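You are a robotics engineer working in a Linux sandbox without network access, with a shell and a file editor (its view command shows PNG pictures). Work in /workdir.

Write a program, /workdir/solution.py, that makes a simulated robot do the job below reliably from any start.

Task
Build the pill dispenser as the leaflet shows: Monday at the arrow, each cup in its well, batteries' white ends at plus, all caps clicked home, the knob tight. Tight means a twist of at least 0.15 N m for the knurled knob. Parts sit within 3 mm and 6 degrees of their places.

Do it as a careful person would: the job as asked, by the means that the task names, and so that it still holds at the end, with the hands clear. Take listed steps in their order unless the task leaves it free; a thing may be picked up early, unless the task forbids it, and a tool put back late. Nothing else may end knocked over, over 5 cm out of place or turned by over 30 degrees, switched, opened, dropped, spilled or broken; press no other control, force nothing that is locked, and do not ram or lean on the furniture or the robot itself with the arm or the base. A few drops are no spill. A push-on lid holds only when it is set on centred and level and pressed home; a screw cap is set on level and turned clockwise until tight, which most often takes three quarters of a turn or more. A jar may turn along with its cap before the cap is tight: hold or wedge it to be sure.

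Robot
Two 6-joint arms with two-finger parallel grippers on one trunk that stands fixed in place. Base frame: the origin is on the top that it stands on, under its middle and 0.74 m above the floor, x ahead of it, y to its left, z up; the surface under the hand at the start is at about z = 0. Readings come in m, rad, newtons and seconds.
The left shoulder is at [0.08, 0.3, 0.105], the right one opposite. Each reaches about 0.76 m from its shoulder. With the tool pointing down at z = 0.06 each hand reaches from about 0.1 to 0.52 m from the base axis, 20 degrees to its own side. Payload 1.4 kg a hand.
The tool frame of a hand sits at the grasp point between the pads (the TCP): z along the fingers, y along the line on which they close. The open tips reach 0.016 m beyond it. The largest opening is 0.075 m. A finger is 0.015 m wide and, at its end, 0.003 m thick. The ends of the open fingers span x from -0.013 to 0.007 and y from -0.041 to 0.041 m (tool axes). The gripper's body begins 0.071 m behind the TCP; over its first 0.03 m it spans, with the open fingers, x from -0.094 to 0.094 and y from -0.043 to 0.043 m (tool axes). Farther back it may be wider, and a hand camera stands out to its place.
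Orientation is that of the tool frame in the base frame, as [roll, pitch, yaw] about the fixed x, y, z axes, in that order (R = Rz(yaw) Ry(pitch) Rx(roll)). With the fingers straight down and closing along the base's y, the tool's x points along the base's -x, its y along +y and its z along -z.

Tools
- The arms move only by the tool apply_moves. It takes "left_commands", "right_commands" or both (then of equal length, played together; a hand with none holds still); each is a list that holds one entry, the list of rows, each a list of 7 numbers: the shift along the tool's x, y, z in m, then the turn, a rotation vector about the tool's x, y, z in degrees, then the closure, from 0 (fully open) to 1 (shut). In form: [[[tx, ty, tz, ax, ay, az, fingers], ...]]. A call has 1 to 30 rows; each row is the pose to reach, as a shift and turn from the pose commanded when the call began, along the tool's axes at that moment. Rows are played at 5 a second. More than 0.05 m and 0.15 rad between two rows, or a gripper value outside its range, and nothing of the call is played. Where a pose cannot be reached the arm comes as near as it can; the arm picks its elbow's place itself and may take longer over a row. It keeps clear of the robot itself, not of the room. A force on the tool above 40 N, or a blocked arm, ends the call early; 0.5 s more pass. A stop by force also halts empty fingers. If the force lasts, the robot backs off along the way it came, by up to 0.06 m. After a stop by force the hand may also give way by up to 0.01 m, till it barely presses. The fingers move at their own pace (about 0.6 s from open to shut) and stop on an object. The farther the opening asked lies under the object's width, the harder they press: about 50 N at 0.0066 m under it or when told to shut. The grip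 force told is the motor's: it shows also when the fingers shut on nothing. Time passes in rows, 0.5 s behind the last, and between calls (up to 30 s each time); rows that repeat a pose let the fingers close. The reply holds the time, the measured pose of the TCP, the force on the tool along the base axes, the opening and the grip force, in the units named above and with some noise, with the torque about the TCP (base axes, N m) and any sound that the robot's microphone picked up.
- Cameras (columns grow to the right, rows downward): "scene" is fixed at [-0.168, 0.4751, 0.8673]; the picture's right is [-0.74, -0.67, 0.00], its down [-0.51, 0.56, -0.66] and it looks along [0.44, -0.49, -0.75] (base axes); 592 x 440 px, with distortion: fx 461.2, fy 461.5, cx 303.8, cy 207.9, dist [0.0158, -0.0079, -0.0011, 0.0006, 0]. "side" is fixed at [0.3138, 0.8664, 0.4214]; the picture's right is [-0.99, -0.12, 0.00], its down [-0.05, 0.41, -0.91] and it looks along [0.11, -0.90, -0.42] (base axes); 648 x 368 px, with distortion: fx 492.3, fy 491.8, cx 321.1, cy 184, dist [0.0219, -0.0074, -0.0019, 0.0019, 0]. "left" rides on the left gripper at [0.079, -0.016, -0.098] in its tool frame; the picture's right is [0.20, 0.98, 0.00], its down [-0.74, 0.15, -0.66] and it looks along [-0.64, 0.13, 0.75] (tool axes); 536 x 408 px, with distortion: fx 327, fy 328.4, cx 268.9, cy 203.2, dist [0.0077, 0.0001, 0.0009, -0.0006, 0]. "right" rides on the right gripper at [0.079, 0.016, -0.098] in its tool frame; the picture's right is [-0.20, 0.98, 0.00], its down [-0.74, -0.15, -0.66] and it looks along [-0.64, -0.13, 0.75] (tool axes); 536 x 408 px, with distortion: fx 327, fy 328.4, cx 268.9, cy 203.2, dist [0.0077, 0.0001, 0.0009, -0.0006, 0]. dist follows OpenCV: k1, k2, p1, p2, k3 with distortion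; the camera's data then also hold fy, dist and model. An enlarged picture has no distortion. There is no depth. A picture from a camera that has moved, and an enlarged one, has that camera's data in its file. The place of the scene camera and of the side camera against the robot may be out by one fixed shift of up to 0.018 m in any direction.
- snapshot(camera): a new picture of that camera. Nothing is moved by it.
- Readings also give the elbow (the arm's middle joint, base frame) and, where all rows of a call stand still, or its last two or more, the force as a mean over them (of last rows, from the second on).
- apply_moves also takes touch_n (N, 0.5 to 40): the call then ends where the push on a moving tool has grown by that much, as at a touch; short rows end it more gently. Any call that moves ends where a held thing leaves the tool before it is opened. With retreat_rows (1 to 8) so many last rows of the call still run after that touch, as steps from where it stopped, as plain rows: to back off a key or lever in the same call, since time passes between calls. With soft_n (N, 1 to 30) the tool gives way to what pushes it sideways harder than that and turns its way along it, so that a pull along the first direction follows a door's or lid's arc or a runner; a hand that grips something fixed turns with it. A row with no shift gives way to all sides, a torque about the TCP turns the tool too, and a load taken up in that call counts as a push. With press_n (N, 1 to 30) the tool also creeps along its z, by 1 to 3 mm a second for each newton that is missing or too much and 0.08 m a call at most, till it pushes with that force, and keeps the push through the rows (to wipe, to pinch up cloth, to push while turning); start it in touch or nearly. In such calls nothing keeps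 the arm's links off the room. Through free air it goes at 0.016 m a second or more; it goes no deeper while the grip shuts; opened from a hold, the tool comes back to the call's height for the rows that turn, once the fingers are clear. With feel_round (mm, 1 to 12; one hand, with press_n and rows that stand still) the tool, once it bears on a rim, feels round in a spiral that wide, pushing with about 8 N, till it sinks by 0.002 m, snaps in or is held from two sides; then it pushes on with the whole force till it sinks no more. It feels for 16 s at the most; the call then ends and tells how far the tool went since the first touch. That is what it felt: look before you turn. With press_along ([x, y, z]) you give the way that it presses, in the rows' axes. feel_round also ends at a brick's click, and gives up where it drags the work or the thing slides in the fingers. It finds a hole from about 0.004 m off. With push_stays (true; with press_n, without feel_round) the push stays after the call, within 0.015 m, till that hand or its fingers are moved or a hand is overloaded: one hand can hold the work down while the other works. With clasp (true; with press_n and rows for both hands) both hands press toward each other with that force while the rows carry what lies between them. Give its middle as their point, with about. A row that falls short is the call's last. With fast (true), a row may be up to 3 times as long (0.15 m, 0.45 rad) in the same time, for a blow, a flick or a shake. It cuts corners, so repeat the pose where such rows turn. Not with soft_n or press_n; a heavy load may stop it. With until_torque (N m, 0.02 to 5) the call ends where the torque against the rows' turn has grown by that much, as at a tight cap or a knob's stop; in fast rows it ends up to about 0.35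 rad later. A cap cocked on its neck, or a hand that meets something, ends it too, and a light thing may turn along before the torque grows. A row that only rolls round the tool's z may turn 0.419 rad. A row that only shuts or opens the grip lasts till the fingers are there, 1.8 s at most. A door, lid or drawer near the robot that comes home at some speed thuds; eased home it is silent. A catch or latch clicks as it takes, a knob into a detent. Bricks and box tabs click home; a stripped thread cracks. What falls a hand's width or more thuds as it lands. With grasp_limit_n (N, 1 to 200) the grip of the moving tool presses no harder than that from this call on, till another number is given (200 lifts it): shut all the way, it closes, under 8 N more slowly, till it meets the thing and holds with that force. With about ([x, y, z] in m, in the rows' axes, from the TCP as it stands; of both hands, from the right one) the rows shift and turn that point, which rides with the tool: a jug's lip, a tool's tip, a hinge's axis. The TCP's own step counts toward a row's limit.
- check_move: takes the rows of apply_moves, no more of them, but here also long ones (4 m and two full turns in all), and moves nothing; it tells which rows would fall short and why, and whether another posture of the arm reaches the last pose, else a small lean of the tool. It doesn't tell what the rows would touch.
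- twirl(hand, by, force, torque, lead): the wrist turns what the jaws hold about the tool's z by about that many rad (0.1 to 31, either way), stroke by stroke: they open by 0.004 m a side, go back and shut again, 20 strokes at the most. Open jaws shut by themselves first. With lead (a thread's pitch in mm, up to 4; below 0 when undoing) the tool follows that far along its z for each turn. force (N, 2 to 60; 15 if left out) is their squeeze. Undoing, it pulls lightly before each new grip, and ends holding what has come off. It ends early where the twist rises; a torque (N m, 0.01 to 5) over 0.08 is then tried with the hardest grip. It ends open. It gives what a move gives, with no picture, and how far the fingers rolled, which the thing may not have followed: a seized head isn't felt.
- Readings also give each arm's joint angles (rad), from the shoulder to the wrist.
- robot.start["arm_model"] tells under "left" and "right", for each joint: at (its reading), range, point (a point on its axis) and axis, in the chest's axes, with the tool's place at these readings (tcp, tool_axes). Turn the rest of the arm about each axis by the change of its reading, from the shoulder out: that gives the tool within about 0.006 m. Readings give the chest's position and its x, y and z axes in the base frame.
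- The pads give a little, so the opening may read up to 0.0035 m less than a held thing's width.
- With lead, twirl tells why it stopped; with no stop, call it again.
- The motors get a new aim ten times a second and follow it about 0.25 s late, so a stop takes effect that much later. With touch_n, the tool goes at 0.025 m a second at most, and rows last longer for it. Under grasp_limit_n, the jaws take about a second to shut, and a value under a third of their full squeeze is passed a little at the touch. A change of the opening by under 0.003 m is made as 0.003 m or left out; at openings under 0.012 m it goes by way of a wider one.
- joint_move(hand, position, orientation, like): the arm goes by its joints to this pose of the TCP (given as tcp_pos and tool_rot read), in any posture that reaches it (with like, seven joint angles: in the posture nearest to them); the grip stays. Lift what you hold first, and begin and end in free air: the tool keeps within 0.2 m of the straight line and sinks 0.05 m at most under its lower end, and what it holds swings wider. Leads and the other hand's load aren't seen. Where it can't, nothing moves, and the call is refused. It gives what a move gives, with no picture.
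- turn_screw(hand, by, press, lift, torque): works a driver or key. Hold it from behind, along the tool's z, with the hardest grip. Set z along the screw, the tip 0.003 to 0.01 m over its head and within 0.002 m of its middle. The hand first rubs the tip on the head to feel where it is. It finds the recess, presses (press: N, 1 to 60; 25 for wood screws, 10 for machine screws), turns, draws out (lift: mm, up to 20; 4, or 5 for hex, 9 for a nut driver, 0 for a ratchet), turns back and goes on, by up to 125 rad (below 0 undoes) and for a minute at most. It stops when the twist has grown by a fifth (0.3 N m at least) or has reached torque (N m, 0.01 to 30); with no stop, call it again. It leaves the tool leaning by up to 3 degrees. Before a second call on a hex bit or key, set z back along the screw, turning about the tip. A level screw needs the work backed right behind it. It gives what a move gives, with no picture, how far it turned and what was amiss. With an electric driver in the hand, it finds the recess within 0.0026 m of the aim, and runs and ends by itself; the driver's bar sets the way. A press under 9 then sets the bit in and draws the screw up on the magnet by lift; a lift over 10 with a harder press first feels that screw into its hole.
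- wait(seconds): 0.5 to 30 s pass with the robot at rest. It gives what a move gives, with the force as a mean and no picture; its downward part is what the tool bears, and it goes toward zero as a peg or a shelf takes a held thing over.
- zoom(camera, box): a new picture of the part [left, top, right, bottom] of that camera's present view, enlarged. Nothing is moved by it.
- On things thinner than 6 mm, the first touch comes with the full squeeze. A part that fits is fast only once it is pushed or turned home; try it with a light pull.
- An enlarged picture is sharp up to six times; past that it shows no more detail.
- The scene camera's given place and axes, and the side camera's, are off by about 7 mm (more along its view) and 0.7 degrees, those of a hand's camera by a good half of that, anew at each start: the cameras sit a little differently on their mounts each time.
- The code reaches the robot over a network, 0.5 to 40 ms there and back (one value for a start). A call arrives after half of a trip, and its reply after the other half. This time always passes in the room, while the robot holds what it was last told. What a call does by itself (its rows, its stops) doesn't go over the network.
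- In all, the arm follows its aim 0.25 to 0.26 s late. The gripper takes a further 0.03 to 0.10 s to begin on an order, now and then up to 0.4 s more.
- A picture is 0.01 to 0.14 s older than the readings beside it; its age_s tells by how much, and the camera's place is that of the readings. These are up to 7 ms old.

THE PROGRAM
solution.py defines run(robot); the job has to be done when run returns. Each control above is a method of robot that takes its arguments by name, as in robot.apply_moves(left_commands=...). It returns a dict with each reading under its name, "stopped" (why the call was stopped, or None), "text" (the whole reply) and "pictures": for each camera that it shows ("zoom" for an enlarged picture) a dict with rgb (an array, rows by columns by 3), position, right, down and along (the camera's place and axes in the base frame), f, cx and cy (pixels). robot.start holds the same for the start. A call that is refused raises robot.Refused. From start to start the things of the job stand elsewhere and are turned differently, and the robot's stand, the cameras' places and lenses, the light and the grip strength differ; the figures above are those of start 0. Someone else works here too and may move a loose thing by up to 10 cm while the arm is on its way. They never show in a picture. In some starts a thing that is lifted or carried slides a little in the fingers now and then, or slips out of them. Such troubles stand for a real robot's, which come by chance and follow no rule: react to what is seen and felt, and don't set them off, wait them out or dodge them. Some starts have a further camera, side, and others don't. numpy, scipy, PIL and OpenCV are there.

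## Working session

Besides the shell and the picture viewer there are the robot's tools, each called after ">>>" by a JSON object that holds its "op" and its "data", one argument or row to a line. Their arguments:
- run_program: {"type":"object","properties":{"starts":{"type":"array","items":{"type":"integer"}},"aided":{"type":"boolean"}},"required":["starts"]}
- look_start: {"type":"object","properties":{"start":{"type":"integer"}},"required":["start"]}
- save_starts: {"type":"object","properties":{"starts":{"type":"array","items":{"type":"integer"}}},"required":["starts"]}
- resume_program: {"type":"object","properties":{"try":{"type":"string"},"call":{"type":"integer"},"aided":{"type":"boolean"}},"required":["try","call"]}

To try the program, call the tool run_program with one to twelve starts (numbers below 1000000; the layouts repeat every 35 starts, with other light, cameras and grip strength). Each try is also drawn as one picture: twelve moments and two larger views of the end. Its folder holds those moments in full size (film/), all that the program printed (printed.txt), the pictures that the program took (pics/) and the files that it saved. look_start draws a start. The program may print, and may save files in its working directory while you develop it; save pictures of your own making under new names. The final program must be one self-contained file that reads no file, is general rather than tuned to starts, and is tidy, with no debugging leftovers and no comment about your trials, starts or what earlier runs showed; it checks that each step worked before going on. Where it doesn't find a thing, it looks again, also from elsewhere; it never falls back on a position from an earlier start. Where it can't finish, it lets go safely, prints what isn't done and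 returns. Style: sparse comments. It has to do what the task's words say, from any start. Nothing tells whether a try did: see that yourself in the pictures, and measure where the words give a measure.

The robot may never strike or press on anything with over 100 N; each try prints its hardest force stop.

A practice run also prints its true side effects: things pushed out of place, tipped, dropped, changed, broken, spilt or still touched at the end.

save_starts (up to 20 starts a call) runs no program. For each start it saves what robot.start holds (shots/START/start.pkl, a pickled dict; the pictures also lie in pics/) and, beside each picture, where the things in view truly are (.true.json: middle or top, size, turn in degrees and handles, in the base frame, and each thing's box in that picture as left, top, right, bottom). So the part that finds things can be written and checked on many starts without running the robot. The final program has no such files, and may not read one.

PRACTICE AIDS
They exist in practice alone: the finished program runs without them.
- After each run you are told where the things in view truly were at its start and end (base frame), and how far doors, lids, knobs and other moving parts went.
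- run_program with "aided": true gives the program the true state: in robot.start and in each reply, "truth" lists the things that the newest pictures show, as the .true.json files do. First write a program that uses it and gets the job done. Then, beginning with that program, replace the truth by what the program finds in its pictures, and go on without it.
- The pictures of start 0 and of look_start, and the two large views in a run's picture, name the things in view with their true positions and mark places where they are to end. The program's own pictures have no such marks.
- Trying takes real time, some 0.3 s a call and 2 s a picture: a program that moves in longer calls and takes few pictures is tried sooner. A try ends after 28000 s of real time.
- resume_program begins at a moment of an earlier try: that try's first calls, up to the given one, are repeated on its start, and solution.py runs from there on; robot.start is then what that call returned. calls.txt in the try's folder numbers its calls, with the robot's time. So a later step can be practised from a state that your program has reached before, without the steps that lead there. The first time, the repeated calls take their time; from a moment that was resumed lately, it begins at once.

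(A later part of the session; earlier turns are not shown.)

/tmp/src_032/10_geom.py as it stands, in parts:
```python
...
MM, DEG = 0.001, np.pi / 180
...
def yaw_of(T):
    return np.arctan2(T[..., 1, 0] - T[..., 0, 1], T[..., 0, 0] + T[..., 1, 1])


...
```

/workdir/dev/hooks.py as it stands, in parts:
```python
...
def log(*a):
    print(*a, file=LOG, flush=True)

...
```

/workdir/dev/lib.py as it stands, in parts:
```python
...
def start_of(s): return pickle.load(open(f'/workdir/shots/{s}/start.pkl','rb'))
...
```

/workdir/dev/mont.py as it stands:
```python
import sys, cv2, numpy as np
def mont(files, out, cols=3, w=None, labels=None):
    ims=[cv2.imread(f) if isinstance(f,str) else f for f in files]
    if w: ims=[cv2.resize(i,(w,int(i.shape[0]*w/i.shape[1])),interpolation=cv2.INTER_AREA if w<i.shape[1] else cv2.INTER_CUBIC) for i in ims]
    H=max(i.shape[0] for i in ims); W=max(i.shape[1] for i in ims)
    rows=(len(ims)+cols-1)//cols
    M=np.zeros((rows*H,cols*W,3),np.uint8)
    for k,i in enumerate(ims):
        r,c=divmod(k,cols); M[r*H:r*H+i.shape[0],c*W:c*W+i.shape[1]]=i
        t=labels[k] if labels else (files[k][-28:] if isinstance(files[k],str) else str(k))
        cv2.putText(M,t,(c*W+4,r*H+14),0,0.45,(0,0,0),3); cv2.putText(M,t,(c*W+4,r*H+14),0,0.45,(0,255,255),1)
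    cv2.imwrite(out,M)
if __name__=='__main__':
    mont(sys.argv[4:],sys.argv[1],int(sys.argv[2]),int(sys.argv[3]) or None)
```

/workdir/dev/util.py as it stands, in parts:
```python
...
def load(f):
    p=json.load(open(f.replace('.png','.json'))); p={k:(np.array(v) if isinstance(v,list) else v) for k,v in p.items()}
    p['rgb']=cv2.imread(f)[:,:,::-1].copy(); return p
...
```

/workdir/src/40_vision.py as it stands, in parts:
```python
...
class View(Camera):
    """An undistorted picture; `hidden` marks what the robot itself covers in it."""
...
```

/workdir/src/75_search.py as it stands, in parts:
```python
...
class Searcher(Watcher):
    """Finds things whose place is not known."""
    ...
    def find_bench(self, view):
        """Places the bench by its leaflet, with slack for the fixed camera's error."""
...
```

View /workdir/runs/033_start55/film.png

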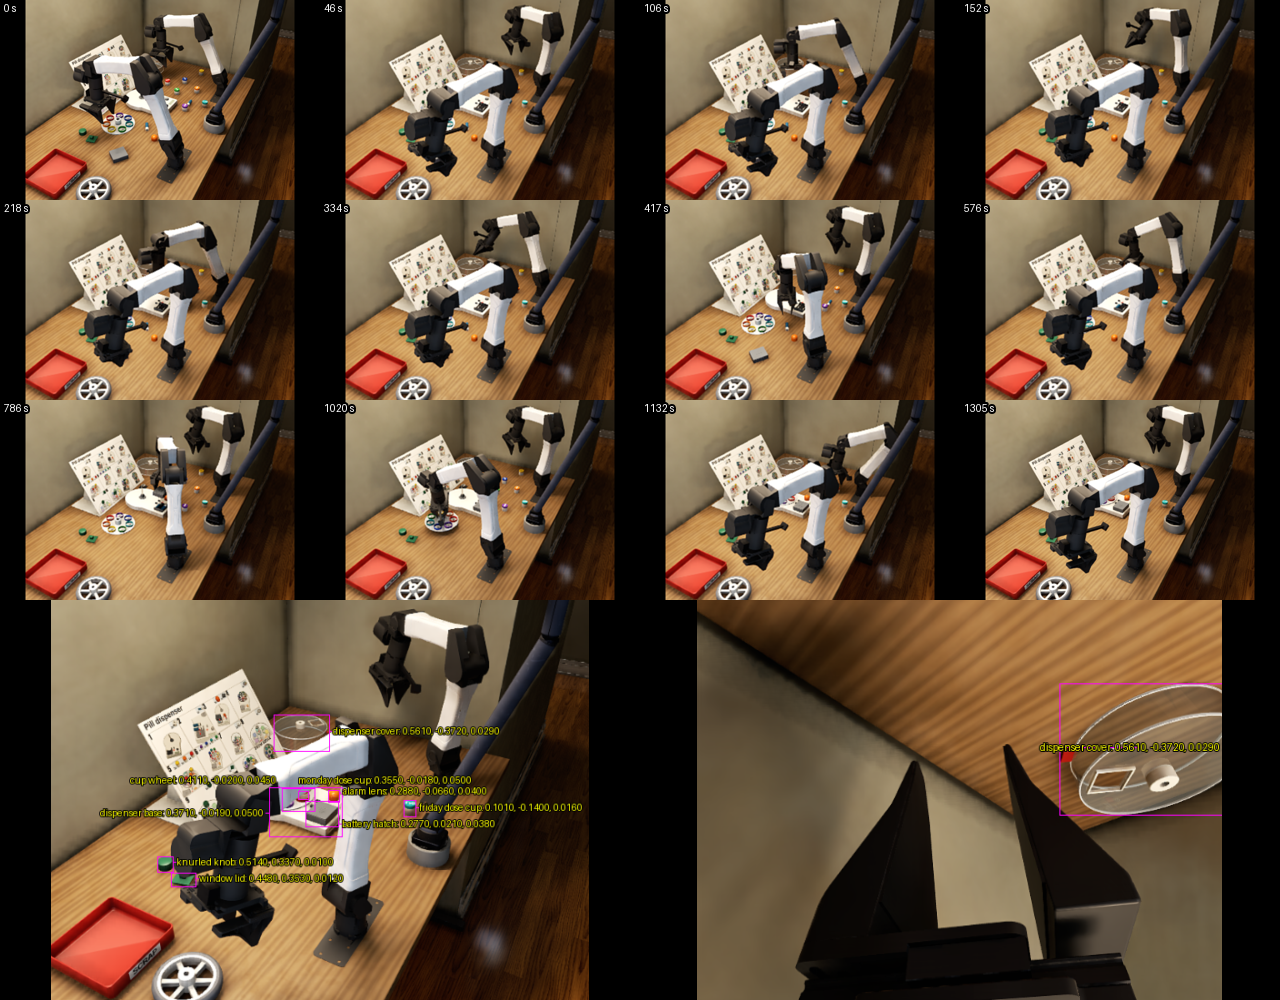

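```bash
cd /workdir && cat src/30_parts.py; ls runs/033_start55/film; python - <<'E'
import json
for n in ('092','096','097'):
    print(json.load(open(f'/workdir/runs/033_start55/pics/{n}_zoom.json')))
print(json.load(open(f'/workdir/runs/033_start55/pics/000_scene.json')))
E
```

```text
# ---------------------------------------------------------------- the parts (mm, from the middle of each one's foot)

WOOD, WHITE, GREY, DARK, SOOT, BLACK = (170, 115, 62), (235, 232, 222), (78, 78, 80), (50, 46, 44), (35, 32, 30), (0, 0, 0)
RED, GREEN, BLUE, ORANGE = (220, 45, 38), (52, 110, 64), (40, 92, 113), (214, 89, 12)
SILVER, STEEL, STONE, PILLS = (205, 205, 200), (150, 140, 125), (145, 140, 133), (215, 200, 185)
DAYS = {'Monday': (225, 56, 38), 'Tuesday': (228, 133, 35), 'Wednesday': (205, 168, 22), 'Thursday': (75, 180, 65),
        'Friday': (45, 156, 144), 'Saturday': (40, 68, 150), 'Sunday': (150, 70, 163)}
WELLS = {day: rz(2 * np.pi * k / 7)[:2, 0] * -56.1 for k, day in enumerate(DAYS)}
DECK = 28
STAND = 12 * MM


def base_model():
    top = lambda height: (DECK, DECK + height)
    solids = [disc(92, (0, DECK), WHITE, fillet=3, edges='s'),
              box((-172, 0), (-77.8, 77.8), (0, DECK), WHITE, fillet=3, edges='s'),
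              box((-161, -111), (9.6, 62.4), top(2.1), DARK, edges='sf'),
              box((-165.4, -148.6), (-64.9, -15.1), top(0.2), (180, 188, 140)),
              Solid(top(0.2), RED, [(-106.5, -9), (-117.9, 1.7), (-117.9, -19.7)]),
              box((-125.7, -117.9), (-12.7, -5.3), top(0.2), RED),
              disc(10.3, top(6.1), GREY, at=(-122, -50), edges='sf'),
              disc(2.7, top(12.9), WHITE, at=(-122, -50), fillet=2, edges='s'),
              disc(19.9, top(1.4), (120, 118, 115), edges='sf'),
              block((0, 0), (13.8, 13.8), top(19.2), GREY, edges='sf'),
              disc(4, (DECK, 85), (205, 195, 175), edges=''),
              disc(4, (85, 99.5), GREY, fillet=1, edges='se')]
    solids += [block((-136, y), (50, 2.5), top(14.5), GREY, edges='sf') for y in (8.4, 63.6)]
    solids += [block((-95.1, y), (11.7, 5.7), top(7.1), GREY, edges='sf') for y in (-13.8, 13.8)]
    solids += [block((x, y), (2.8, 5.5), top(9.1), (110, 105, 102), edges='s')
               for x in (-159.6, -141.4, -130.6, -112.4) for y in (17, 55)]
    return solids


def wheel_model():
    solids = [disc(80, (0, 4.2), WHITE, edges='s'), disc(15.2, (4.2, 30), WHITE, edges='s'),
              block((0, 0), (14.8, 14.8), (29.9, 30.05), DARK, edges='sf')]
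    return solids + [disc(18.7, (4.2, 13.2), DAYS[day], bore=16.6, at=at, edges='sf') for day, at in WELLS.items()]


def window_and_tab():
    solids = [box((-99.5, -86.5), (-9.5, 9.5), (0, 6.2), RED, edges='sf')]
    for s in (-19.65, 19.65):
        solids += [block((-55.8, s), (41.6, 2.3), (44.5, 48.3), WHITE, edges='s'),
                   block((-55.8 + s, 0), (2.3, 37), (44.5, 48.3), WHITE, edges='s')]
    return solids


def cover_model():
    return [disc(87, (41.3, 44.8), SILVER, bore=85.3, fillet=0.6, edges='sf'),
            disc(87, (0, 3.7), SILVER, bore=85.3, fillet=0.6, edges='sf'),
            disc(14.7, (42, 58), WHITE, fillet=0.4, edges='sce'), disc(4.7, (57.9, 58.05), (120, 110, 100), edges='sf'),
            disc(86.5, (0, 44.5), None, edges=''), *window_and_tab()]


def finger_model(gap):
    """The faces of the fingers that the hand's camera sees, in the tool frame."""
    solids, inner = [], gap / MM / 2
    back = ry(-2.6 * DEG) @ np.array([[0, 0, 1], [1, 0, 0], [0, 1, 0]])
    for s in (1, -1):
        solids.append(Solid(sorted((-s * inner, -s * (inner + 1))), BLACK, [(5.1, 16), (-5, 16), (-35.4, -25), (7.3, -25)],
                            R=rx(np.pi / 2), edges='sf'))
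        for (z0, t0), (z1, t1) in (((0, 3.2), (-27.7, 7.2)), ((-27.7, 7.2), (-56, 17.7))):
            outline = [(s * inner, z0), (s * inner, z1), (s * (inner + t1), z1), (s * (inner + t0), z0)][::s]
            solids.append(Solid((-1, 0), BLACK, outline, at=(5.1, 0, 16), R=back, edges='sf'))
    return solids


LEAFLET = [Solid((-213.4, 213.4), WHITE, [(0, 2.7), (190, 0), (156, 264)], R=rx(np.pi / 2), edges='sf')]
BENCH = LEAFLET + [box((205, 400), (-900, 1500), (0, 900), None), box((-520, 400), (-900, -550), (0, 900), None),
                   box((-180, 0), (503, 660), (0, 45), None), disc(58, (0, 40), None, at=(-270, 575)),
                   box((-350, 0), (645, 1500), (0, 70), None), box((-10, 400), (645, 1500), (0, 300), None)]
POLE = [disc(62, (0, 70), None, at=(-10, 0)), disc(32, (0, 900), None, at=(-10, 0))]
FEET = [solid for y in (-300, 300) for solid in (block((60, y), (76, 204), (0, 4), None),
                                                 disc(48, (0, 145), None, at=(60, y)))]
MOUNTINGS = POLE + FEET
# Where the robot's own guard against touching itself may begin to hold the arms back
BERTH = [solid for y in (-300, 300) for solid in (block((60, y), (116, 244), (0, 34), None),
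                                                  disc(70, (0, 168), None, at=(60, y)))]


class Part:
    """A thing of the job, with how it is gripped and where it belongs.

    width, tip, squeeze: the grip's width, the fingertips' height on the part and the grip's force.
    length: how long the sides are on which it is gripped.
    ways: the number of yaws that the grip may have (0: any); turns: the same for the part in its seat.
    seat: its place on its host; entry: how far above that it first meets the host;
    proud: how far above it the part may come to rest before it is pushed or screwed home.
    patch: the colour, radius and middle of a round patch by which it is spotted; mottle: how uneven that colour is.
    """

    def __init__(self, name, solids, patch, width=0.0, tip=0.0, squeeze=25.0, ways=0, turns=0, host=None, seat=(0, 0, 0),
                 entry=0.0, proud=0.0, snaps=False, mottle=None, length=None):
        self.name, self.solids, self.host, self.snaps, self.mottle = name, solids, host, snaps, mottle
        self.patch = patch[0], patch[1] * MM, np.multiply(patch[2], MM)
        self.width, self.tip, self.squeeze, self.ways, self.turns = width * MM, tip * MM, squeeze, ways, turns
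        self.length = (length or width) * MM
        self.seat, self.entry, self.proud = shift(*np.multiply(seat, MM)), entry * MM, proud * MM
        self.corners = np.concatenate([apply(solid.T, solid.corners) for solid in solids])
        self.radius, self.height = norm(self.corners[:, :2]).max(), self.corners[:, 2].max()
        self.balls = self.filling()
        self.place = None  # its pose on the table, or on its host once it is home
        self.home = False
        self.carrier = None  # the stand that it lies on

    @property
    def pose(self):
        if self.carrier:
            return None if self.carrier.place is None else self.carrier.place @ shift(z=STAND)
        if self.home:
            return None if self.host.pose is None else self.host.pose @ self.place
        return self.place

    def on(self, *parts):
        """Whether it is one of these, or built onto one."""
        return self in parts or self.carrier in parts or self.home and self.host.on(*parts)

    def filling(self):
        """Balls (x, y, z, radius) that fill the part, for keeping it clear of things."""
        sides = ConvexHull(self.corners[:, :2]).equations
        r = min(max(self.height / 2, 5 * MM), 14 * MM)
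        a = np.arange(-8, 9) * 1.3 * r
        balls = vector(*np.meshgrid(a, a, np.unique([r, max(self.height - r, r)])), r).reshape(-1, 4)
        return balls[(balls[:, :2] @ sides[:, :2].T + sides[:, 2]).max(1) < -0.3 * r]

    def hull(self, T, margin):
        return apply(T, np.concatenate([self.corners + step for step in np.r_[EYE, -EYE] * margin]))


def washer_stand():
    solids = [block((0, 0), (40, 40), (0, 4), SOOT, fillet=1, edges='sf'), disc(7.5, (4, 12), SOOT, edges='')]
    return Part('washer stand', solids, (DARK, 23, (0, 0, 4)), turns=4)


def leaflet_steps():
    """The base and the parts in the leaflet's order."""
    base = Part('base', base_model(), (WHITE, 100, (-30, 0, DECK)), turns=1)
    lying = dict(R=rx(np.pi / 2), at=(0, 0, 7), fillet=0.4, edges='sf')
    cell = [disc(7.2, (-25.1, 9), BLUE, **lying), disc(7.2, (9, 24.3), WHITE, **lying)]
    lens = [disc(14.35, (0, 15), ORANGE, edges='sf'), Dome((15, 24.5), ORANGE, radius=14.3)]
    hatch = [block((0, 0), (57, 64.3), (0, 20.75), STONE, fillet=0.45, edges='sfc')]
    parts = [Part('battery', cell, (BLUE, 12, (0, 8, 8)), 14, 2, 30, ways=2, turns=1, host=base, seat=(x, 36, DECK + 2.1),
                  entry=12.4, proud=5, snaps=True, mottle=0.3, length=49) for x in (-121.5, -150.5)]
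    wheel = Part('cup wheel', wheel_model(), (WHITE, 80, (0, 0, 6)), 30.4, 12, 30, turns=1, host=base,
                 seat=(0, 0, DECK + 1.4), entry=17.8)
    parts += [Part('alarm lens', lens, (ORANGE, 16, (0, 0, 12)), 29, 3.5, host=base, seat=(-122, -50, DECK), entry=7,
                   proud=1, snaps=True, mottle=0.24),
              Part('battery hatch', hatch, (STONE, 36, (0, 0, 14)), 56.4, 6, ways=2, turns=2, host=base,
                   seat=(-136, 36, DECK), entry=16, proud=3, snaps=True, length=64), wheel]
    for day in ('Wednesday', 'Tuesday', 'Monday', 'Sunday', 'Saturday', 'Friday', 'Thursday'):
        cup = [disc(15, (23, 32), DAYS[day], fillet=0.7, edges='sf'), disc(15, (0, 23), PILLS, fillet=3, edges='sf')]
        parts.append(Part(day + ' cup', cup, (DAYS[day], 16, (0, 0, 29)), 30, 16, 14, host=wheel, seat=(*WELLS[day], 4.2),
                          entry=9, mottle=0.11 if day == 'Wednesday' else 0.38))
    cover = Part('cover', cover_model(), (WHITE, 16, (0, 0, 54)), 29.4, 46.5, 35, turns=1, host=base, seat=(0, 0, DECK),
                 entry=29.5)
    lid = [block((0, 0), (41.8, 41.8), (7.5, 9), GREEN, fillet=0.4, edges='sc'), block((0, 0), (36, 36), (0, 7.5), GREEN, edges=''),
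           block((0, 0), (13.4, 13.4), (9, 23), GREEN, fillet=1, edges='s')]
    washer = [disc(12.72, (-0.2, 2), STEEL, bore=4.82, fillet=0.45, edges='sfce')]
    parts += [cover,
              Part('washer', washer, (STEEL, 13, (0, 0, 2)), 25.4, -5, host=base, seat=(0, 0, DECK + 58), entry=13.5, proud=7),
              Part('knob', [disc(16.35, (0, 18.7), GREEN, fillet=1, edges='sf')], (GREEN, 18, (0, 0, 12)), 34, 5, host=base,
                   seat=(0, 0, DECK + 60), entry=11.5, proud=7, mottle=0.28),
              Part('window lid', lid, (GREEN, 24, (0, 0, 10)), 13.4, 11, 30, ways=4, turns=4, host=cover,
                   seat=(-55.8, 0, 42.3), entry=6, proud=3, snaps=True, mottle=0.2)]
    return base, parts


00_0s.png
01_46s.png
02_106s.png
03_152s.png
04_218s.png
05_334s.png
06_417s.png
07_576s.png
08_786s.png
09_1020s.png
10_1132s.png
11_1305s.pngTraceback (most recent call last):
  File "<stdin>", line 3, in <module>
FileNotFoundError: [Errno 2] No such file or directory: '/workdir/runs/033_start55/pics/092_zoom.json'
```

```bash
cd /workdir && python dev/mont.py v/a.jpg 2 700 runs/033_start55/pics/096_zoom.png runs/033_start55/pics/097_zoom.png runs/033_start55/pics/092_zoom.png runs/033_start55/pics/000_side.png
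```

```text
[ WARN:0@0.017] global loadsave.cpp:275 findDecoder imread_('runs/033_start55/pics/096_zoom.png'): can't open/read file: check file path/integrity
[ WARN:0@0.017] global loadsave.cpp:275 findDecoder imread_('runs/033_start55/pics/097_zoom.png'): can't open/read file: check file path/integrity
[ WARN:0@0.017] global loadsave.cpp:275 findDecoder imread_('runs/033_start55/pics/092_zoom.png'): can't open/read file: check file path/integrity
Traceback (most recent call last):
  File "/workdir/dev/mont.py", line 14, in <module>
    mont(sys.argv[4:],sys.argv[1],int(sys.argv[2]),int(sys.argv[3]) or None)
    ~~~~^^^^^^^^^^^^^^^^^^^^^^^^^^^^^^^^^^^^^^^^^^^^^^^^^^^^^^^^^^^^^^^^^^^^
  File "/workdir/dev/mont.py", line 4, in mont
    if w: ims=[cv2.resize(i,(w,int(i.shape[0]*w/i.shape[1])),interpolation=cv2.INTER_AREA if w<i.shape[1] else cv2.INTER_CUBIC) for i in ims]
                                   ^^^^^^^
AttributeError: 'NoneType' object has no attribute 'shape'
```

View /workdir/v/a.jpg

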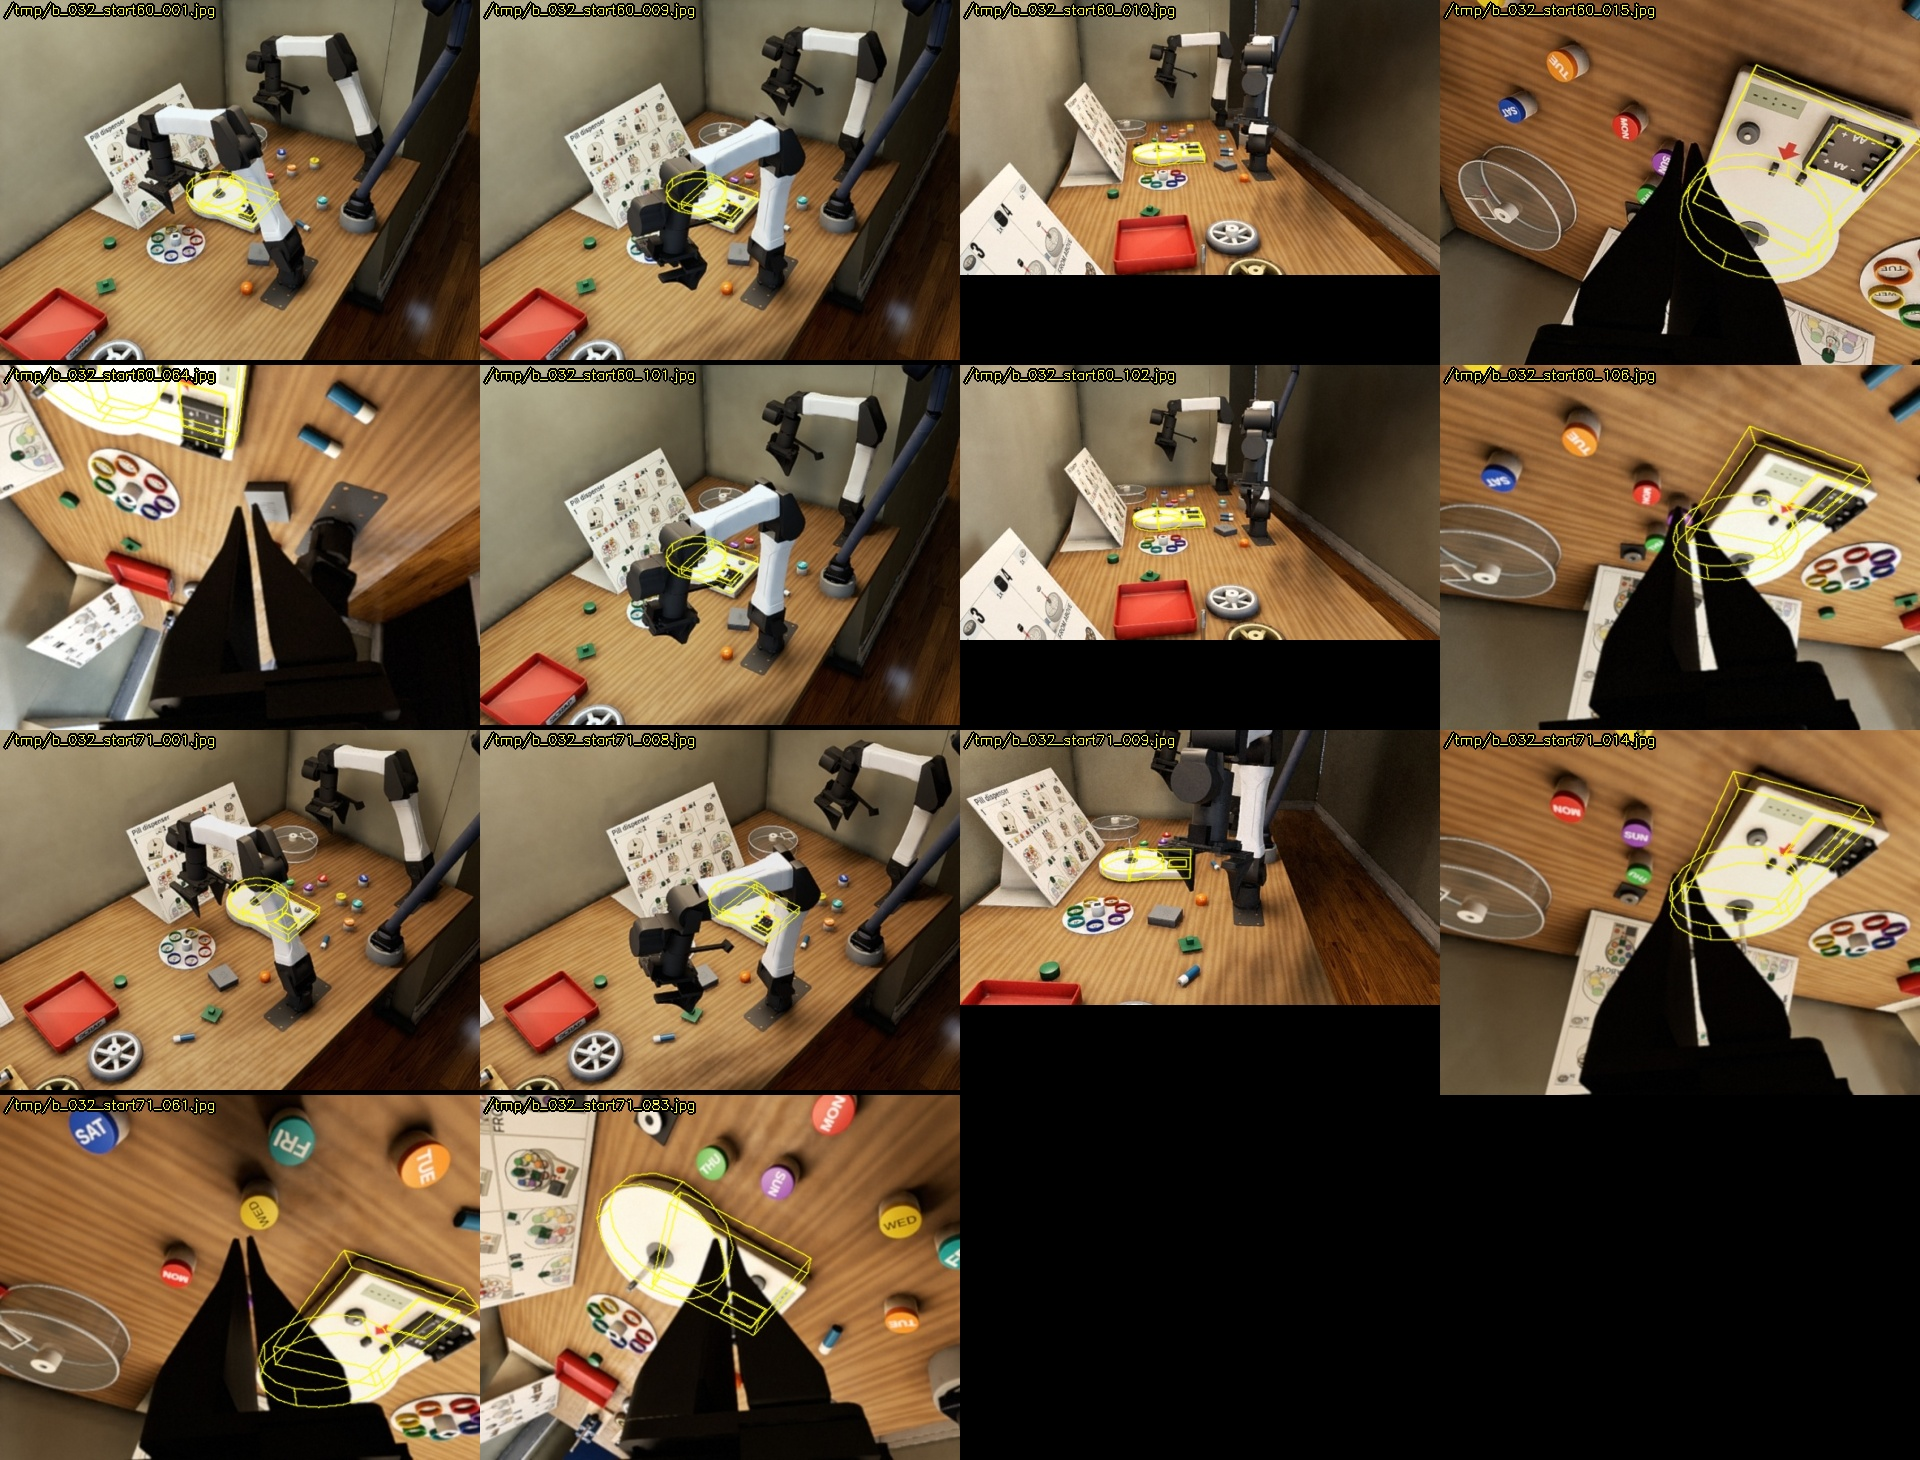

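```bash
cd /workdir && ls runs/033_start55/pics | grep png | sed -n 18,34p | tr '\n' ' '; ls runs/033_start55/pics | wc -l; python - <<'E'
import json,glob
for f in sorted(glob.glob('/workdir/runs/033_start55/pics/*_zoom.json'))[15:24]:
    d=json.load(open(f)); print(f[-14:],{k:d[k] for k in d if k in('camera','position','along','right')})
E
```

```text
065_zoom.png 069_zoom.png 078_zoom.png 086_zoom.png 095_zoom.png 099_zoom.png 1005_zoom.png 1011_zoom.png 1012_zoom.png 1031_zoom.png 1032_zoom.png 1048_zoom.png 1049_zoom.png 1066_zoom.png 1067_zoom.png 107_zoom.png 1089_zoom.png 428
/078_zoom.json {'position': [0.2072, 0.4016, 0.2452], 'right': [0.8961, 0.4428, -0.0314], 'along': [0.2613, -0.5832, -0.7692]}
/086_zoom.json {'position': [0.0956, -0.4252, 0.2715], 'right': [-0.66, 0.6627, -0.354], 'along': [0.6953, 0.3604, -0.6219]}
/095_zoom.json {'position': [0.2496, 0.4541, 0.2918], 'right': [0.5453, 0.8027, 0.2417], 'along': [0.7759, -0.3742, -0.508]}
/099_zoom.json {'position': [0.0842, 0.0364, 0.3213], 'right': [-0.2771, 0.9311, -0.2371], 'along': [0.415, -0.1065, -0.9035]}
1005_zoom.json {'position': [0.2512, 0.2869, 0.1153], 'right': [-0.9129, 0.408, 0.0113], 'along': [0.28, 0.6463, -0.7099]}
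1011_zoom.json {'position': [0.2752, 0.1181, 0.2292], 'right': [0.9859, 0.1622, -0.0412], 'along': [0.0837, -0.6904, -0.7186]}
1012_zoom.json {'position': [0.2752, 0.1181, 0.2292], 'right': [0.9859, 0.1622, -0.0412], 'along': [0.0837, -0.6904, -0.7186]}
1031_zoom.json {'position': [0.2777, 0.1159, 0.2264], 'right': [0.9868, 0.1534, -0.0533], 'along': [0.0679, -0.6886, -0.722]}
1032_zoom.json {'position': [0.2777, 0.1159, 0.2264], 'right': [0.9868, 0.1534, -0.0534], 'along': [0.0679, -0.6886, -0.722]}
```

```bash
cd /workdir && grep zoom runs/033_start55/calls.txt | head -32 | cut -d' ' -f1 | tr '\n' ' '; echo; ls runs/033_start55/pics | grep zoom.png | cut -d_ -f1 | sort -n | head -32 | tr '\n' ' '; python - <<'E'
import json,glob
for n in (107,108,109,110,111,112,113,114,115,116,117,118,119,120,121,122,123,124,125,126,127):
  for f in glob.glob(f'/workdir/runs/033_start55/pics/{n}_zoom.json'):
    d=json.load(open(f)); print(f[-14:],{k:d[k] for k in d if k in('camera','position','along','right')})
E
```

```text
1 8 9 13 17 21 25 29 33 40 44 48 52 56 60 67 74 81 85 92 96 97 101 105 109 113 117 121 128 132 136 140 
001 009 010 015 020 024 029 033 038 046 051 055 060 065 069 078 086 095 099 107 112 113 118 122 127 131 136 140 148 152 157 161 /107_zoom.json {'position': [0.4262, -0.3347, 0.3239], 'right': [0.8149, -0.5451, 0.1968], 'along': [0.109, -0.1892, -0.9759]}
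/112_zoom.json {'position': [-0.2728, 1.025, 0.8519], 'right': [-0.8847, -0.4662, 0.0], 'along': [0.3929, -0.7454, -0.5385]}
/113_zoom.json {'position': [-0.098, -0.3217, 1.4779], 'right': [0.3923, -0.9198, 0.0], 'along': [0.255, 0.1087, -0.9608]}
/118_zoom.json {'position': [0.2936, -0.0209, 0.2468], 'right': [-0.8951, 0.3848, -0.2252], 'along': [0.3423, 0.2692, -0.9002]}
/122_zoom.json {'position': [0.3347, 0.0723, 0.2409], 'right': [0.5763, -0.7406, 0.3455], 'along': [-0.1991, -0.5372, -0.8196]}
/127_zoom.json {'position': [0.2799, 0.0443, 0.2471], 'right': [0.9091, -0.2149, 0.357], 'along': [0.2038, -0.5179, -0.8308]}
```

```bash
cd /workdir && python dev/mont.py v/a.jpg 2 800 runs/033_start55/pics/112_zoom.png runs/033_start55/pics/113_zoom.png runs/033_start55/pics/107_zoom.png runs/033_start55/film/03_152s.png
```

```text
(no output)
```

View /workdir/v/a.jpg

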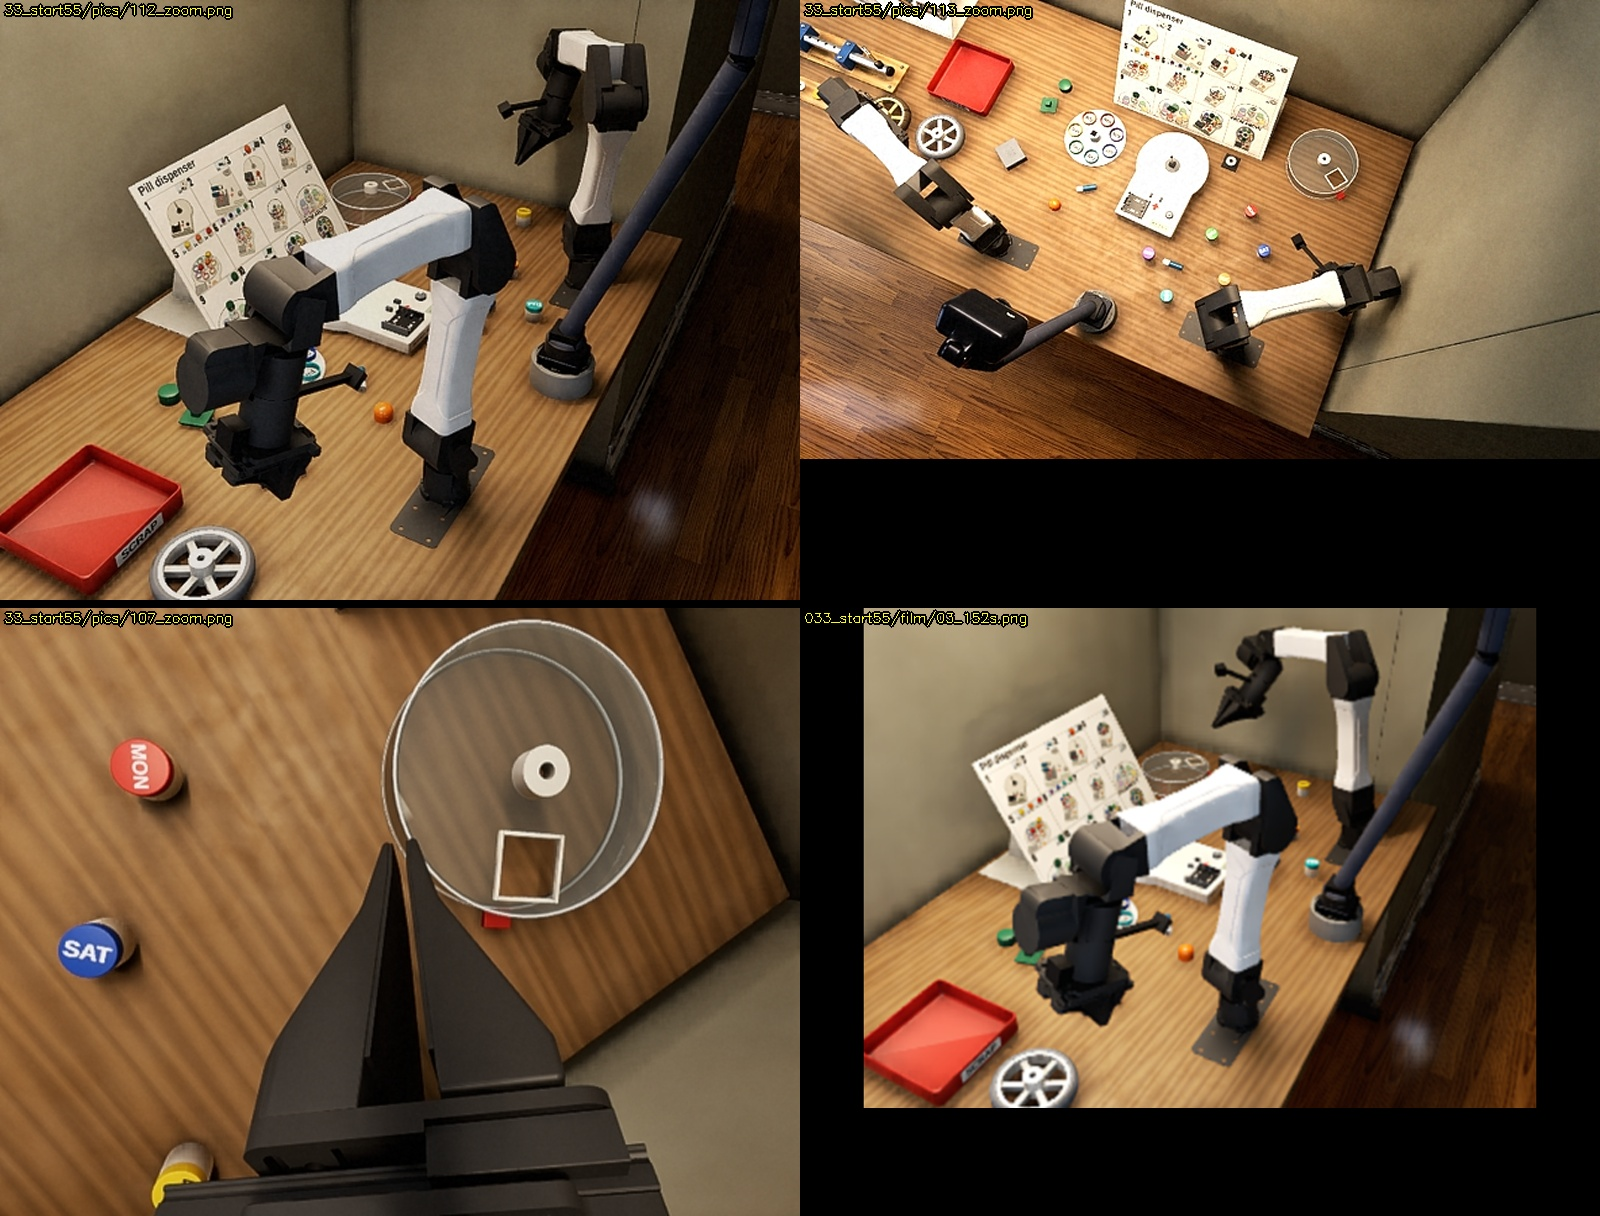

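```bash
cd /workdir && export OMP_NUM_THREADS=1 OPENBLAS_NUM_THREADS=1 && cat dev/t21.py | head -40; cat src/40_vision.py | sed -n 1,75p
```

```text
exec(open('/workdir/dev/lib.py').read())
exec(open('/workdir/dev/truthmap.py').read())
class R: pass
def pic_of(f):
    d=json.load(open(f.replace('.png','.json'))); d['rgb']=cv2.imread(f)[:,:,::-1].copy(); return d
def searcher(run):
    s=int(run.split('start')[1])%35; r=R(); r.start=start_of(s); P=Searcher(r)
    b=[l for l in open(f'/workdir/runs/{run}/log.txt') if l.startswith('bench')][0].replace('[',' ').replace(']',' ').split()
    P.bench=flat(float(b[1])*MM,float(b[2])*MM,float(b[3])*DEG); P.room=MOUNTINGS+placed(BENCH,P.bench)
    return P,[truth_pose(t) for t in truth_of(s) if t['name']=='dispenser base'][0]
def hand_view(P,d):
    best=None
    for a in P.arms:
        q=solve(a.side,camera_of(d)@inv(a.nominal_mount))
        if d['rgb'].shape[:2]==a.lens['rgb'].shape[:2] and a.room(q)>-0.02 and (best is None or abs(d['position'][1]-0.3*a.side)<abs(d['position'][1]-0.3*best.side)): best=a
    if best is None: return None
    best.gap=0.004; return best.view_of(d)
if __name__=='__main__':
  for run in sys.argv[1:]:
    P,true=searcher(run); part=P.base; files=[]
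    for f in sorted(glob.glob(f'/workdir/runs/{run}/pics/*zoom.png'))[:20]:
        d=pic_of(f); v=View(d) if d['rgb'].shape[1]!=536 else hand_view(P,d)
        if v is None: continue
        mid=apply(true,part.patch[2]); whole=v.shows(v.pixel(apply(true,part.corners))).mean()
        pts=patches(v,part.patch,0.0); ok=[p for p in pts if P.plausible(v,p,0,p[None])]
        res=[P.examine(v,part,p) for p in ok[:3]]
        print(run,f[-12:],'whole %.2f'%whole,'patches',[int(norm(p-mid)/MM) for p in pts],'ok',[int(norm(p-mid)/MM) for p in ok],[(round(s,2),None if T is None else int(norm((T-true)[:3,3])/MM)) for s,T in res],flush=True)
        if whole>0.5: files.append('/tmp/b_%s_%s.jpg'%(run,f[-12:-9])); cv2.imwrite(files[-1],wire(v,placed(part.solids[:3],true)))
# ---------------------------------------------------------------- fitting models to pictures

TONES = np.array([[0.2, 0.2, 0.2], [0.71, -0.71, 0.0], [0.41, 0.41, -0.82]])


def tones(rgb):
    """Log colour, with brightness played down so that shadows matter little."""
    return (np.log(np.asarray(rgb, np.float32) + 22) @ TONES.T).astype(np.float32)


class Camera:
    """A pinhole camera at the pose T."""

    def __init__(self, picture, T):
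        self.f, self.centre, self.T = picture['f'], np.array([picture['cx'], picture['cy']]), T
        self.size = np.array(picture['rgb'].shape[1::-1])

    @property
    def eye(self):
        return self.T[:3, 3]

    def depth(self, points):
        return (points - self.eye) @ self.T[:3, 2]

    def pixel(self, points):
        c = (points - self.eye) @ self.T[:3, :3]
        return self.f * c[..., :2] / np.maximum(c[..., 2:], 1e-3) + self.centre

    def rays(self, pixels):
        xy = (pixels - self.centre) / self.f
        return np.concatenate([xy, np.ones_like(xy[..., :1])], -1) @ self.T[:3, :3].T

    def ground(self, pixels, z=0.0):
        rays = self.rays(pixels)
        return self.eye + rays * ((z - self.eye[2]) / np.minimum(rays[..., 2], -1e-3))[..., None]


def camera_of(picture):
    return frame(np.c_[picture['right'], picture['down'], picture['along']], picture['position'])


class View(Camera):
    """An undistorted picture; `hidden` marks what the robot itself covers in it."""

    def __init__(self, picture, T=None):
        super().__init__(picture, camera_of(picture) if T is None else T)
        self.picture, self.rgb = picture, picture['rgb']
        self.tones = cv2.GaussianBlur(tones(self.rgb), (0, 0), 0.7)
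        self.hidden = np.zeros(self.rgb.shape[:2], np.uint8)

    def hide(self, points, margin):
        hull = cv2.convexHull(np.clip(self.pixel(points), -9000, 9000).round().astype(np.int32))
        cv2.fillConvexPoly(self.hidden, hull, 1)
        cv2.polylines(self.hidden, [np.r_[hull, hull[:1]]], True, 1,
                      int(2 * margin * self.f / max(self.depth(points).max(), 0.1)) + 1)

    def shows(self, pixels, border=3):
        inside = ((pixels >= border) & (pixels <= self.size - 1 - border)).all(-1)
        at = np.clip(pixels, 0, self.size - 1).astype(int)
        return inside & (self.hidden[at[..., 1], at[..., 0]] == 0)

    def sample(self, image, pixels):
        pixels = np.asarray(pixels, np.float32)
        return cv2.remap(image, pixels[..., 0], pixels[..., 1], cv2.INTER_LINEAR, borderMode=cv2.BORDER_REPLICATE)


def cast(scene, eye, rays):
    """Depth, number of the solid and shaded colour that each ray meets first."""
    depth, which = np.full(len(rays), np.inf), np.full(len(rays), -1)
    colour = np.tile(np.array(WOOD, float), (len(rays), 1))
    heading = unit(rays)
    for k, solid in enumerate(scene):
        T = solid.T
        middle = T[:3, 3] + T[:3, 2] * solid.z.mean() - eye
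        bound = solid.reach ** 2 + np.ptp(solid.z) ** 2 / 4
```

```bash
cd /workdir && export OMP_NUM_THREADS=1 OPENBLAS_NUM_THREADS=1 && cat dev/lib.py | head -40; cat > dev/t22.py <<'E'
exec(open('/workdir/dev/lib.py').read())
import glob
class R: pass
def pic_of(f):
    d=json.load(open(f.replace('.png','.json'))); d['rgb']=cv2.imread(f)[:,:,::-1].copy(); return d
for d in sorted(glob.glob('/workdir/runs/03[0-3]_*')):
    try: b=[l for l in open(d+'/log.txt') if l.startswith('bench')][0].replace('[',' ').replace(']',' ').split()
    except Exception: continue
    s=int(d.split('start')[1])%35; r=R(); r.start=start_of(s); P=Searcher(r)
    pic=pic_of(d+'/pics/001_zoom.png'); P.find_bench(View(pic))
    print(d[-12:], 'cam',np.round(pic['position'],2), b[1:4], None if P.bench is None else np.round([P.bench[0,3]/MM-float(b[1]),P.bench[1,3]/MM-float(b[2]),yaw_of(P.bench)/DEG],1),flush=True)
E
python dev/t22.py
```

```text
import sys,os; sys.path.insert(0,'/workdir/dev')
import pickle,glob,json,time
for f in sorted(glob.glob('/workdir/src/*.py')): exec(compile(open(f).read(),f,'exec'))
np.set_printoptions(precision=3,suppress=True,linewidth=200)
from mont import mont
from util import load,rect
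def draw(view,fits,scale=1):
    im=cv2.resize(view.rgb[:,:,::-1],None,fx=scale,fy=scale,interpolation=cv2.INTER_CUBIC).copy()
    cs,_=cv2.findContours(cv2.resize(view.hidden,None,fx=scale,fy=scale,interpolation=cv2.INTER_NEAREST),cv2.RETR_LIST,cv2.CHAIN_APPROX_SIMPLE); cv2.drawContours(im,cs,-1,(255,128,0),1)
    for f in fits:
        for e in f.edges:
            if e.view is not view: continue
            w=e.misses(f.T,1.5)[1]
            for p,k in zip(view.pixel(apply(f.T,e.local)),w):
                cv2.circle(im,tuple(np.round(((p+0.5)*scale-0.5)*16).astype(int)),16,(0,255,0) if k>0.4 else (255,0,255),-1,cv2.LINE_AA,4)
    return im
FING=np.array([(x,y,z) for xs,ys,z in (((-9,5),(-0.5,4),17),((-30,11),(-0.5,12),-20),((-75,17),(-0.5,33),-62)) for x in xs for y in ys])*MM
def cover_fingers(view,hand,gap,pad=2.5*MM):
    for s in (-1,1):
        pts=(FING+[0,gap/2,0])*[1,s,1]
        for a,b in ((0,8),(4,12)):
            cv2.fillConvexPoly(view.hidden,cv2.convexHull(np.round(view.pixel(apply(hand,pts[a:b]))).astype(np.int32)),1)
    body=[(x*MM,y*MM,z*MM) for x in(-95,8) for y in(-70,70) for z in(-58,-75)]
    cv2.fillConvexPoly(view.hidden,cv2.convexHull(np.round(view.pixel(apply(hand,body))).astype(np.int32)),1)
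    k=int(pad*view.f/0.13)*2+1
    view.hidden=cv2.dilate(view.hidden,np.ones((k,k),np.uint8))
def dimfit(model,P,shots,free,prior=3.0,iters=4,spread=[.02]*3+[.06]*3,reach=6,verbose=True):
    """shots: dicts with views,guess,T"""
    P=dict(P); P0=dict(P)
    for it in range(iters):
        S=model(P); H=np.eye(len(free))/prior**2*1e-6*1e6; g=np.array([(P0[k]-P[k]) for k in free])/prior**2; sc=[]
        Sd=[model({**P,k:P[k]+1e-4}) for k in free]
        for sh in shots:
            sp=sh.get('spread',spread); ar=sh.get('around',())
            f=Fit(sh["views"],S,sh["guess"],np.diag(sp)**2,reach=reach,start=sh['T'],around=ar); sh['T']=f.T; sh['fit']=f; sc.append(f.score)
            if f.score<0.3: continue
            A=[];M=[];W=[]
            for e in f.edges:
                v=e.view; e.measure(5); miss,w,sl=e.misses(f.T,3.0 if it<iters-2 else 1.5)
                pts=apply(f.T,e.local); D=np.zeros((len(e),len(free)))
/031_start35 cam [-0.34 -0.73  0.66] ['526.61', '-60.41', '-0.23704319244489647'] [ 0.7  3.8 -0.5]
/031_start36 cam [-0.1  -0.36  1.01] ['525.89', '140.84', '-0.11991485650292022'] [-2.8 23.2 -0.9]
/031_start39 cam [-0.26  1.37  1.27] ['525.44', '145.02', '0.2812758783855701'] [12.3 -5.9  0.4]
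/031_start40 cam [-0.31 -0.83  0.78] ['511.26', '-214.8', '-1.0130699155642584'] [ 1.6 20.2 -1. ]
/031_start41 cam [-0.31 -0.65  0.75] ['515.1', '-44.04', '-0.590921069298487'] [-11.5   5.3  -0.5]
/031_start42 cam [-0.26 -0.57  0.74] ['523.26', '142.74', '0.1728083412529603'] [-17.6  27.5   0.2]
/031_start44 cam [-0.06  0.87  1.06] ['524.9', '-61.06', '0.06904044881972103'] [-3.7  0.3 -0.4]
/031_start48 cam [-0.28  0.49  0.86] ['523.32', '-59.46', '-0.44320952366918853'] [25.   7.4  0.2]
/031_start50 cam [-0.1   0.56  0.81] ['473.84', '-310.75', '-1.3000937165683517'] [15.7 15.4  0.6]
/031_start52 cam [-0.25 -0.82  1.28] ['525.22', '-159.54', '-0.3417822420274514'] [ 9.7  7.1 -0.3]
/031_start53 cam [-0.2   0.48  0.98] ['471.97', '-110.03', '0.14245225942621953'] [ 27.2 -38.7   1.2]
/032_start38 cam [-0.33  0.41  0.8 ] ['501.68', '-356.45', '-2.6876078039173246'] [-12.7 -22.3  -2.4]
/032_start43 cam [-0.73  1.16  1.23] ['525.54', '140.36', '-0.11453347350942668'] [ 14.2 -24.4   0.3]
/032_start60 cam [-0.34  1.14  0.92] ['526.23', '140.33', '0.384356863243992'] [-20.5   5.9   0.6]
/032_start67 cam [-0.38  0.91  1.04] ['521.97', '50.32', '-0.2621788655216206'] [  6.4 -16.5   0.1]
/032_start71 cam [-0.42  0.99  1.01] ['524.41', '140.29', '0.42686632049096956'] [-4.9 10.3 -0.1]
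/032_start75 cam [-0.42 -0.82  0.68] ['509.59', '-217.56', '-1.2154223224853071'] None
/032_start77 cam [-0.55  0.93  1.03] ['524.33', '140.71', '-0.5067708012200728'] [15.1  6.7  1. ]
/032_start79 cam [0.04 0.6  0.85] ['523.51', '-58.1', '-0.2501753024925871'] [ -8.9 -30.6  -0.4]
/032_start81 cam [-0.03  0.32  1.06] ['522.34', '-365.66', '-0.2155420727322516'] [-6.2  9.3  0.1]
/032_start83 cam [-0.43  0.68  1.12] ['522.66', '-59.17', '-0.20526830457102144'] [  8.9 -12.8   1.6]
/032_start87 cam [-0.33  0.74  1.02] ['524.98', '-163.19', '0.35909745367153756'] [ 3.2 17.2  0.2]
/032_start88 cam [-0.17  0.63  1.33] ['472.11', '-109.81', '-0.45060882972161176'] [25.8 10.4 -0.4]
/033_start37 cam [-0.42 -0.62  1.16] ['525.28', '140.18', '0.5771172934273057'] [12.8 23.   0.3]
/033_start38 cam [-0.33  0.41  0.8 ] ['502.18', '-357.08', '-2.771128043975312'] [-13.2 -21.7  -2.4]
/033_start43 cam [-0.73  1.16  1.23] ['525.86', '141.83', '-0.2919073167956645'] [ 13.9 -25.9   0.3]
/033_start45 cam [-0.15  0.59  0.95] ['526.67', '39.3', '0.1440461243437429'] [  4.5 -18.   -0.4]
/033_start46 cam [-0.19  0.42  0.91] ['523.35', '-363.58', '-0.6664464614303146'] [  0.8 -21.8  -0.7]
/033_start47 cam [-0.37 -0.56  0.72] ['517.24', '144.82', '1.1884574763761098'] [18.7 -4.4  1.1]
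/033_start49 cam [0.05 0.51 0.89] ['525.43', '-165.91', '-0.6823770646210817'] [-3.2 -4.9  0.1]
/033_start51 cam [-0.15  0.68  0.81] ['524.46', '40.33', '0.30098077552974234'] [ 10.1 -14.1  -0. ]
/033_start54 cam [-0.65  1.    0.87] ['525.74', '140.69', '0.3299394524562106'] [  4.  -21.1  -0.8]
/033_start55 cam [-0.27  1.02  0.85] ['526.78', '-11.08', '-0.12416345564188262'] None
/033_start60 cam [-0.34  1.14  0.92] ['526.87', '139.89', '0.3193304489703782'] [-21.1   6.4   0.6]
/033_start67 cam [-0.38  0.91  1.04] ['522.1', '49.01', '-0.10185462623221556'] [  6.3 -15.2   0.1]
```

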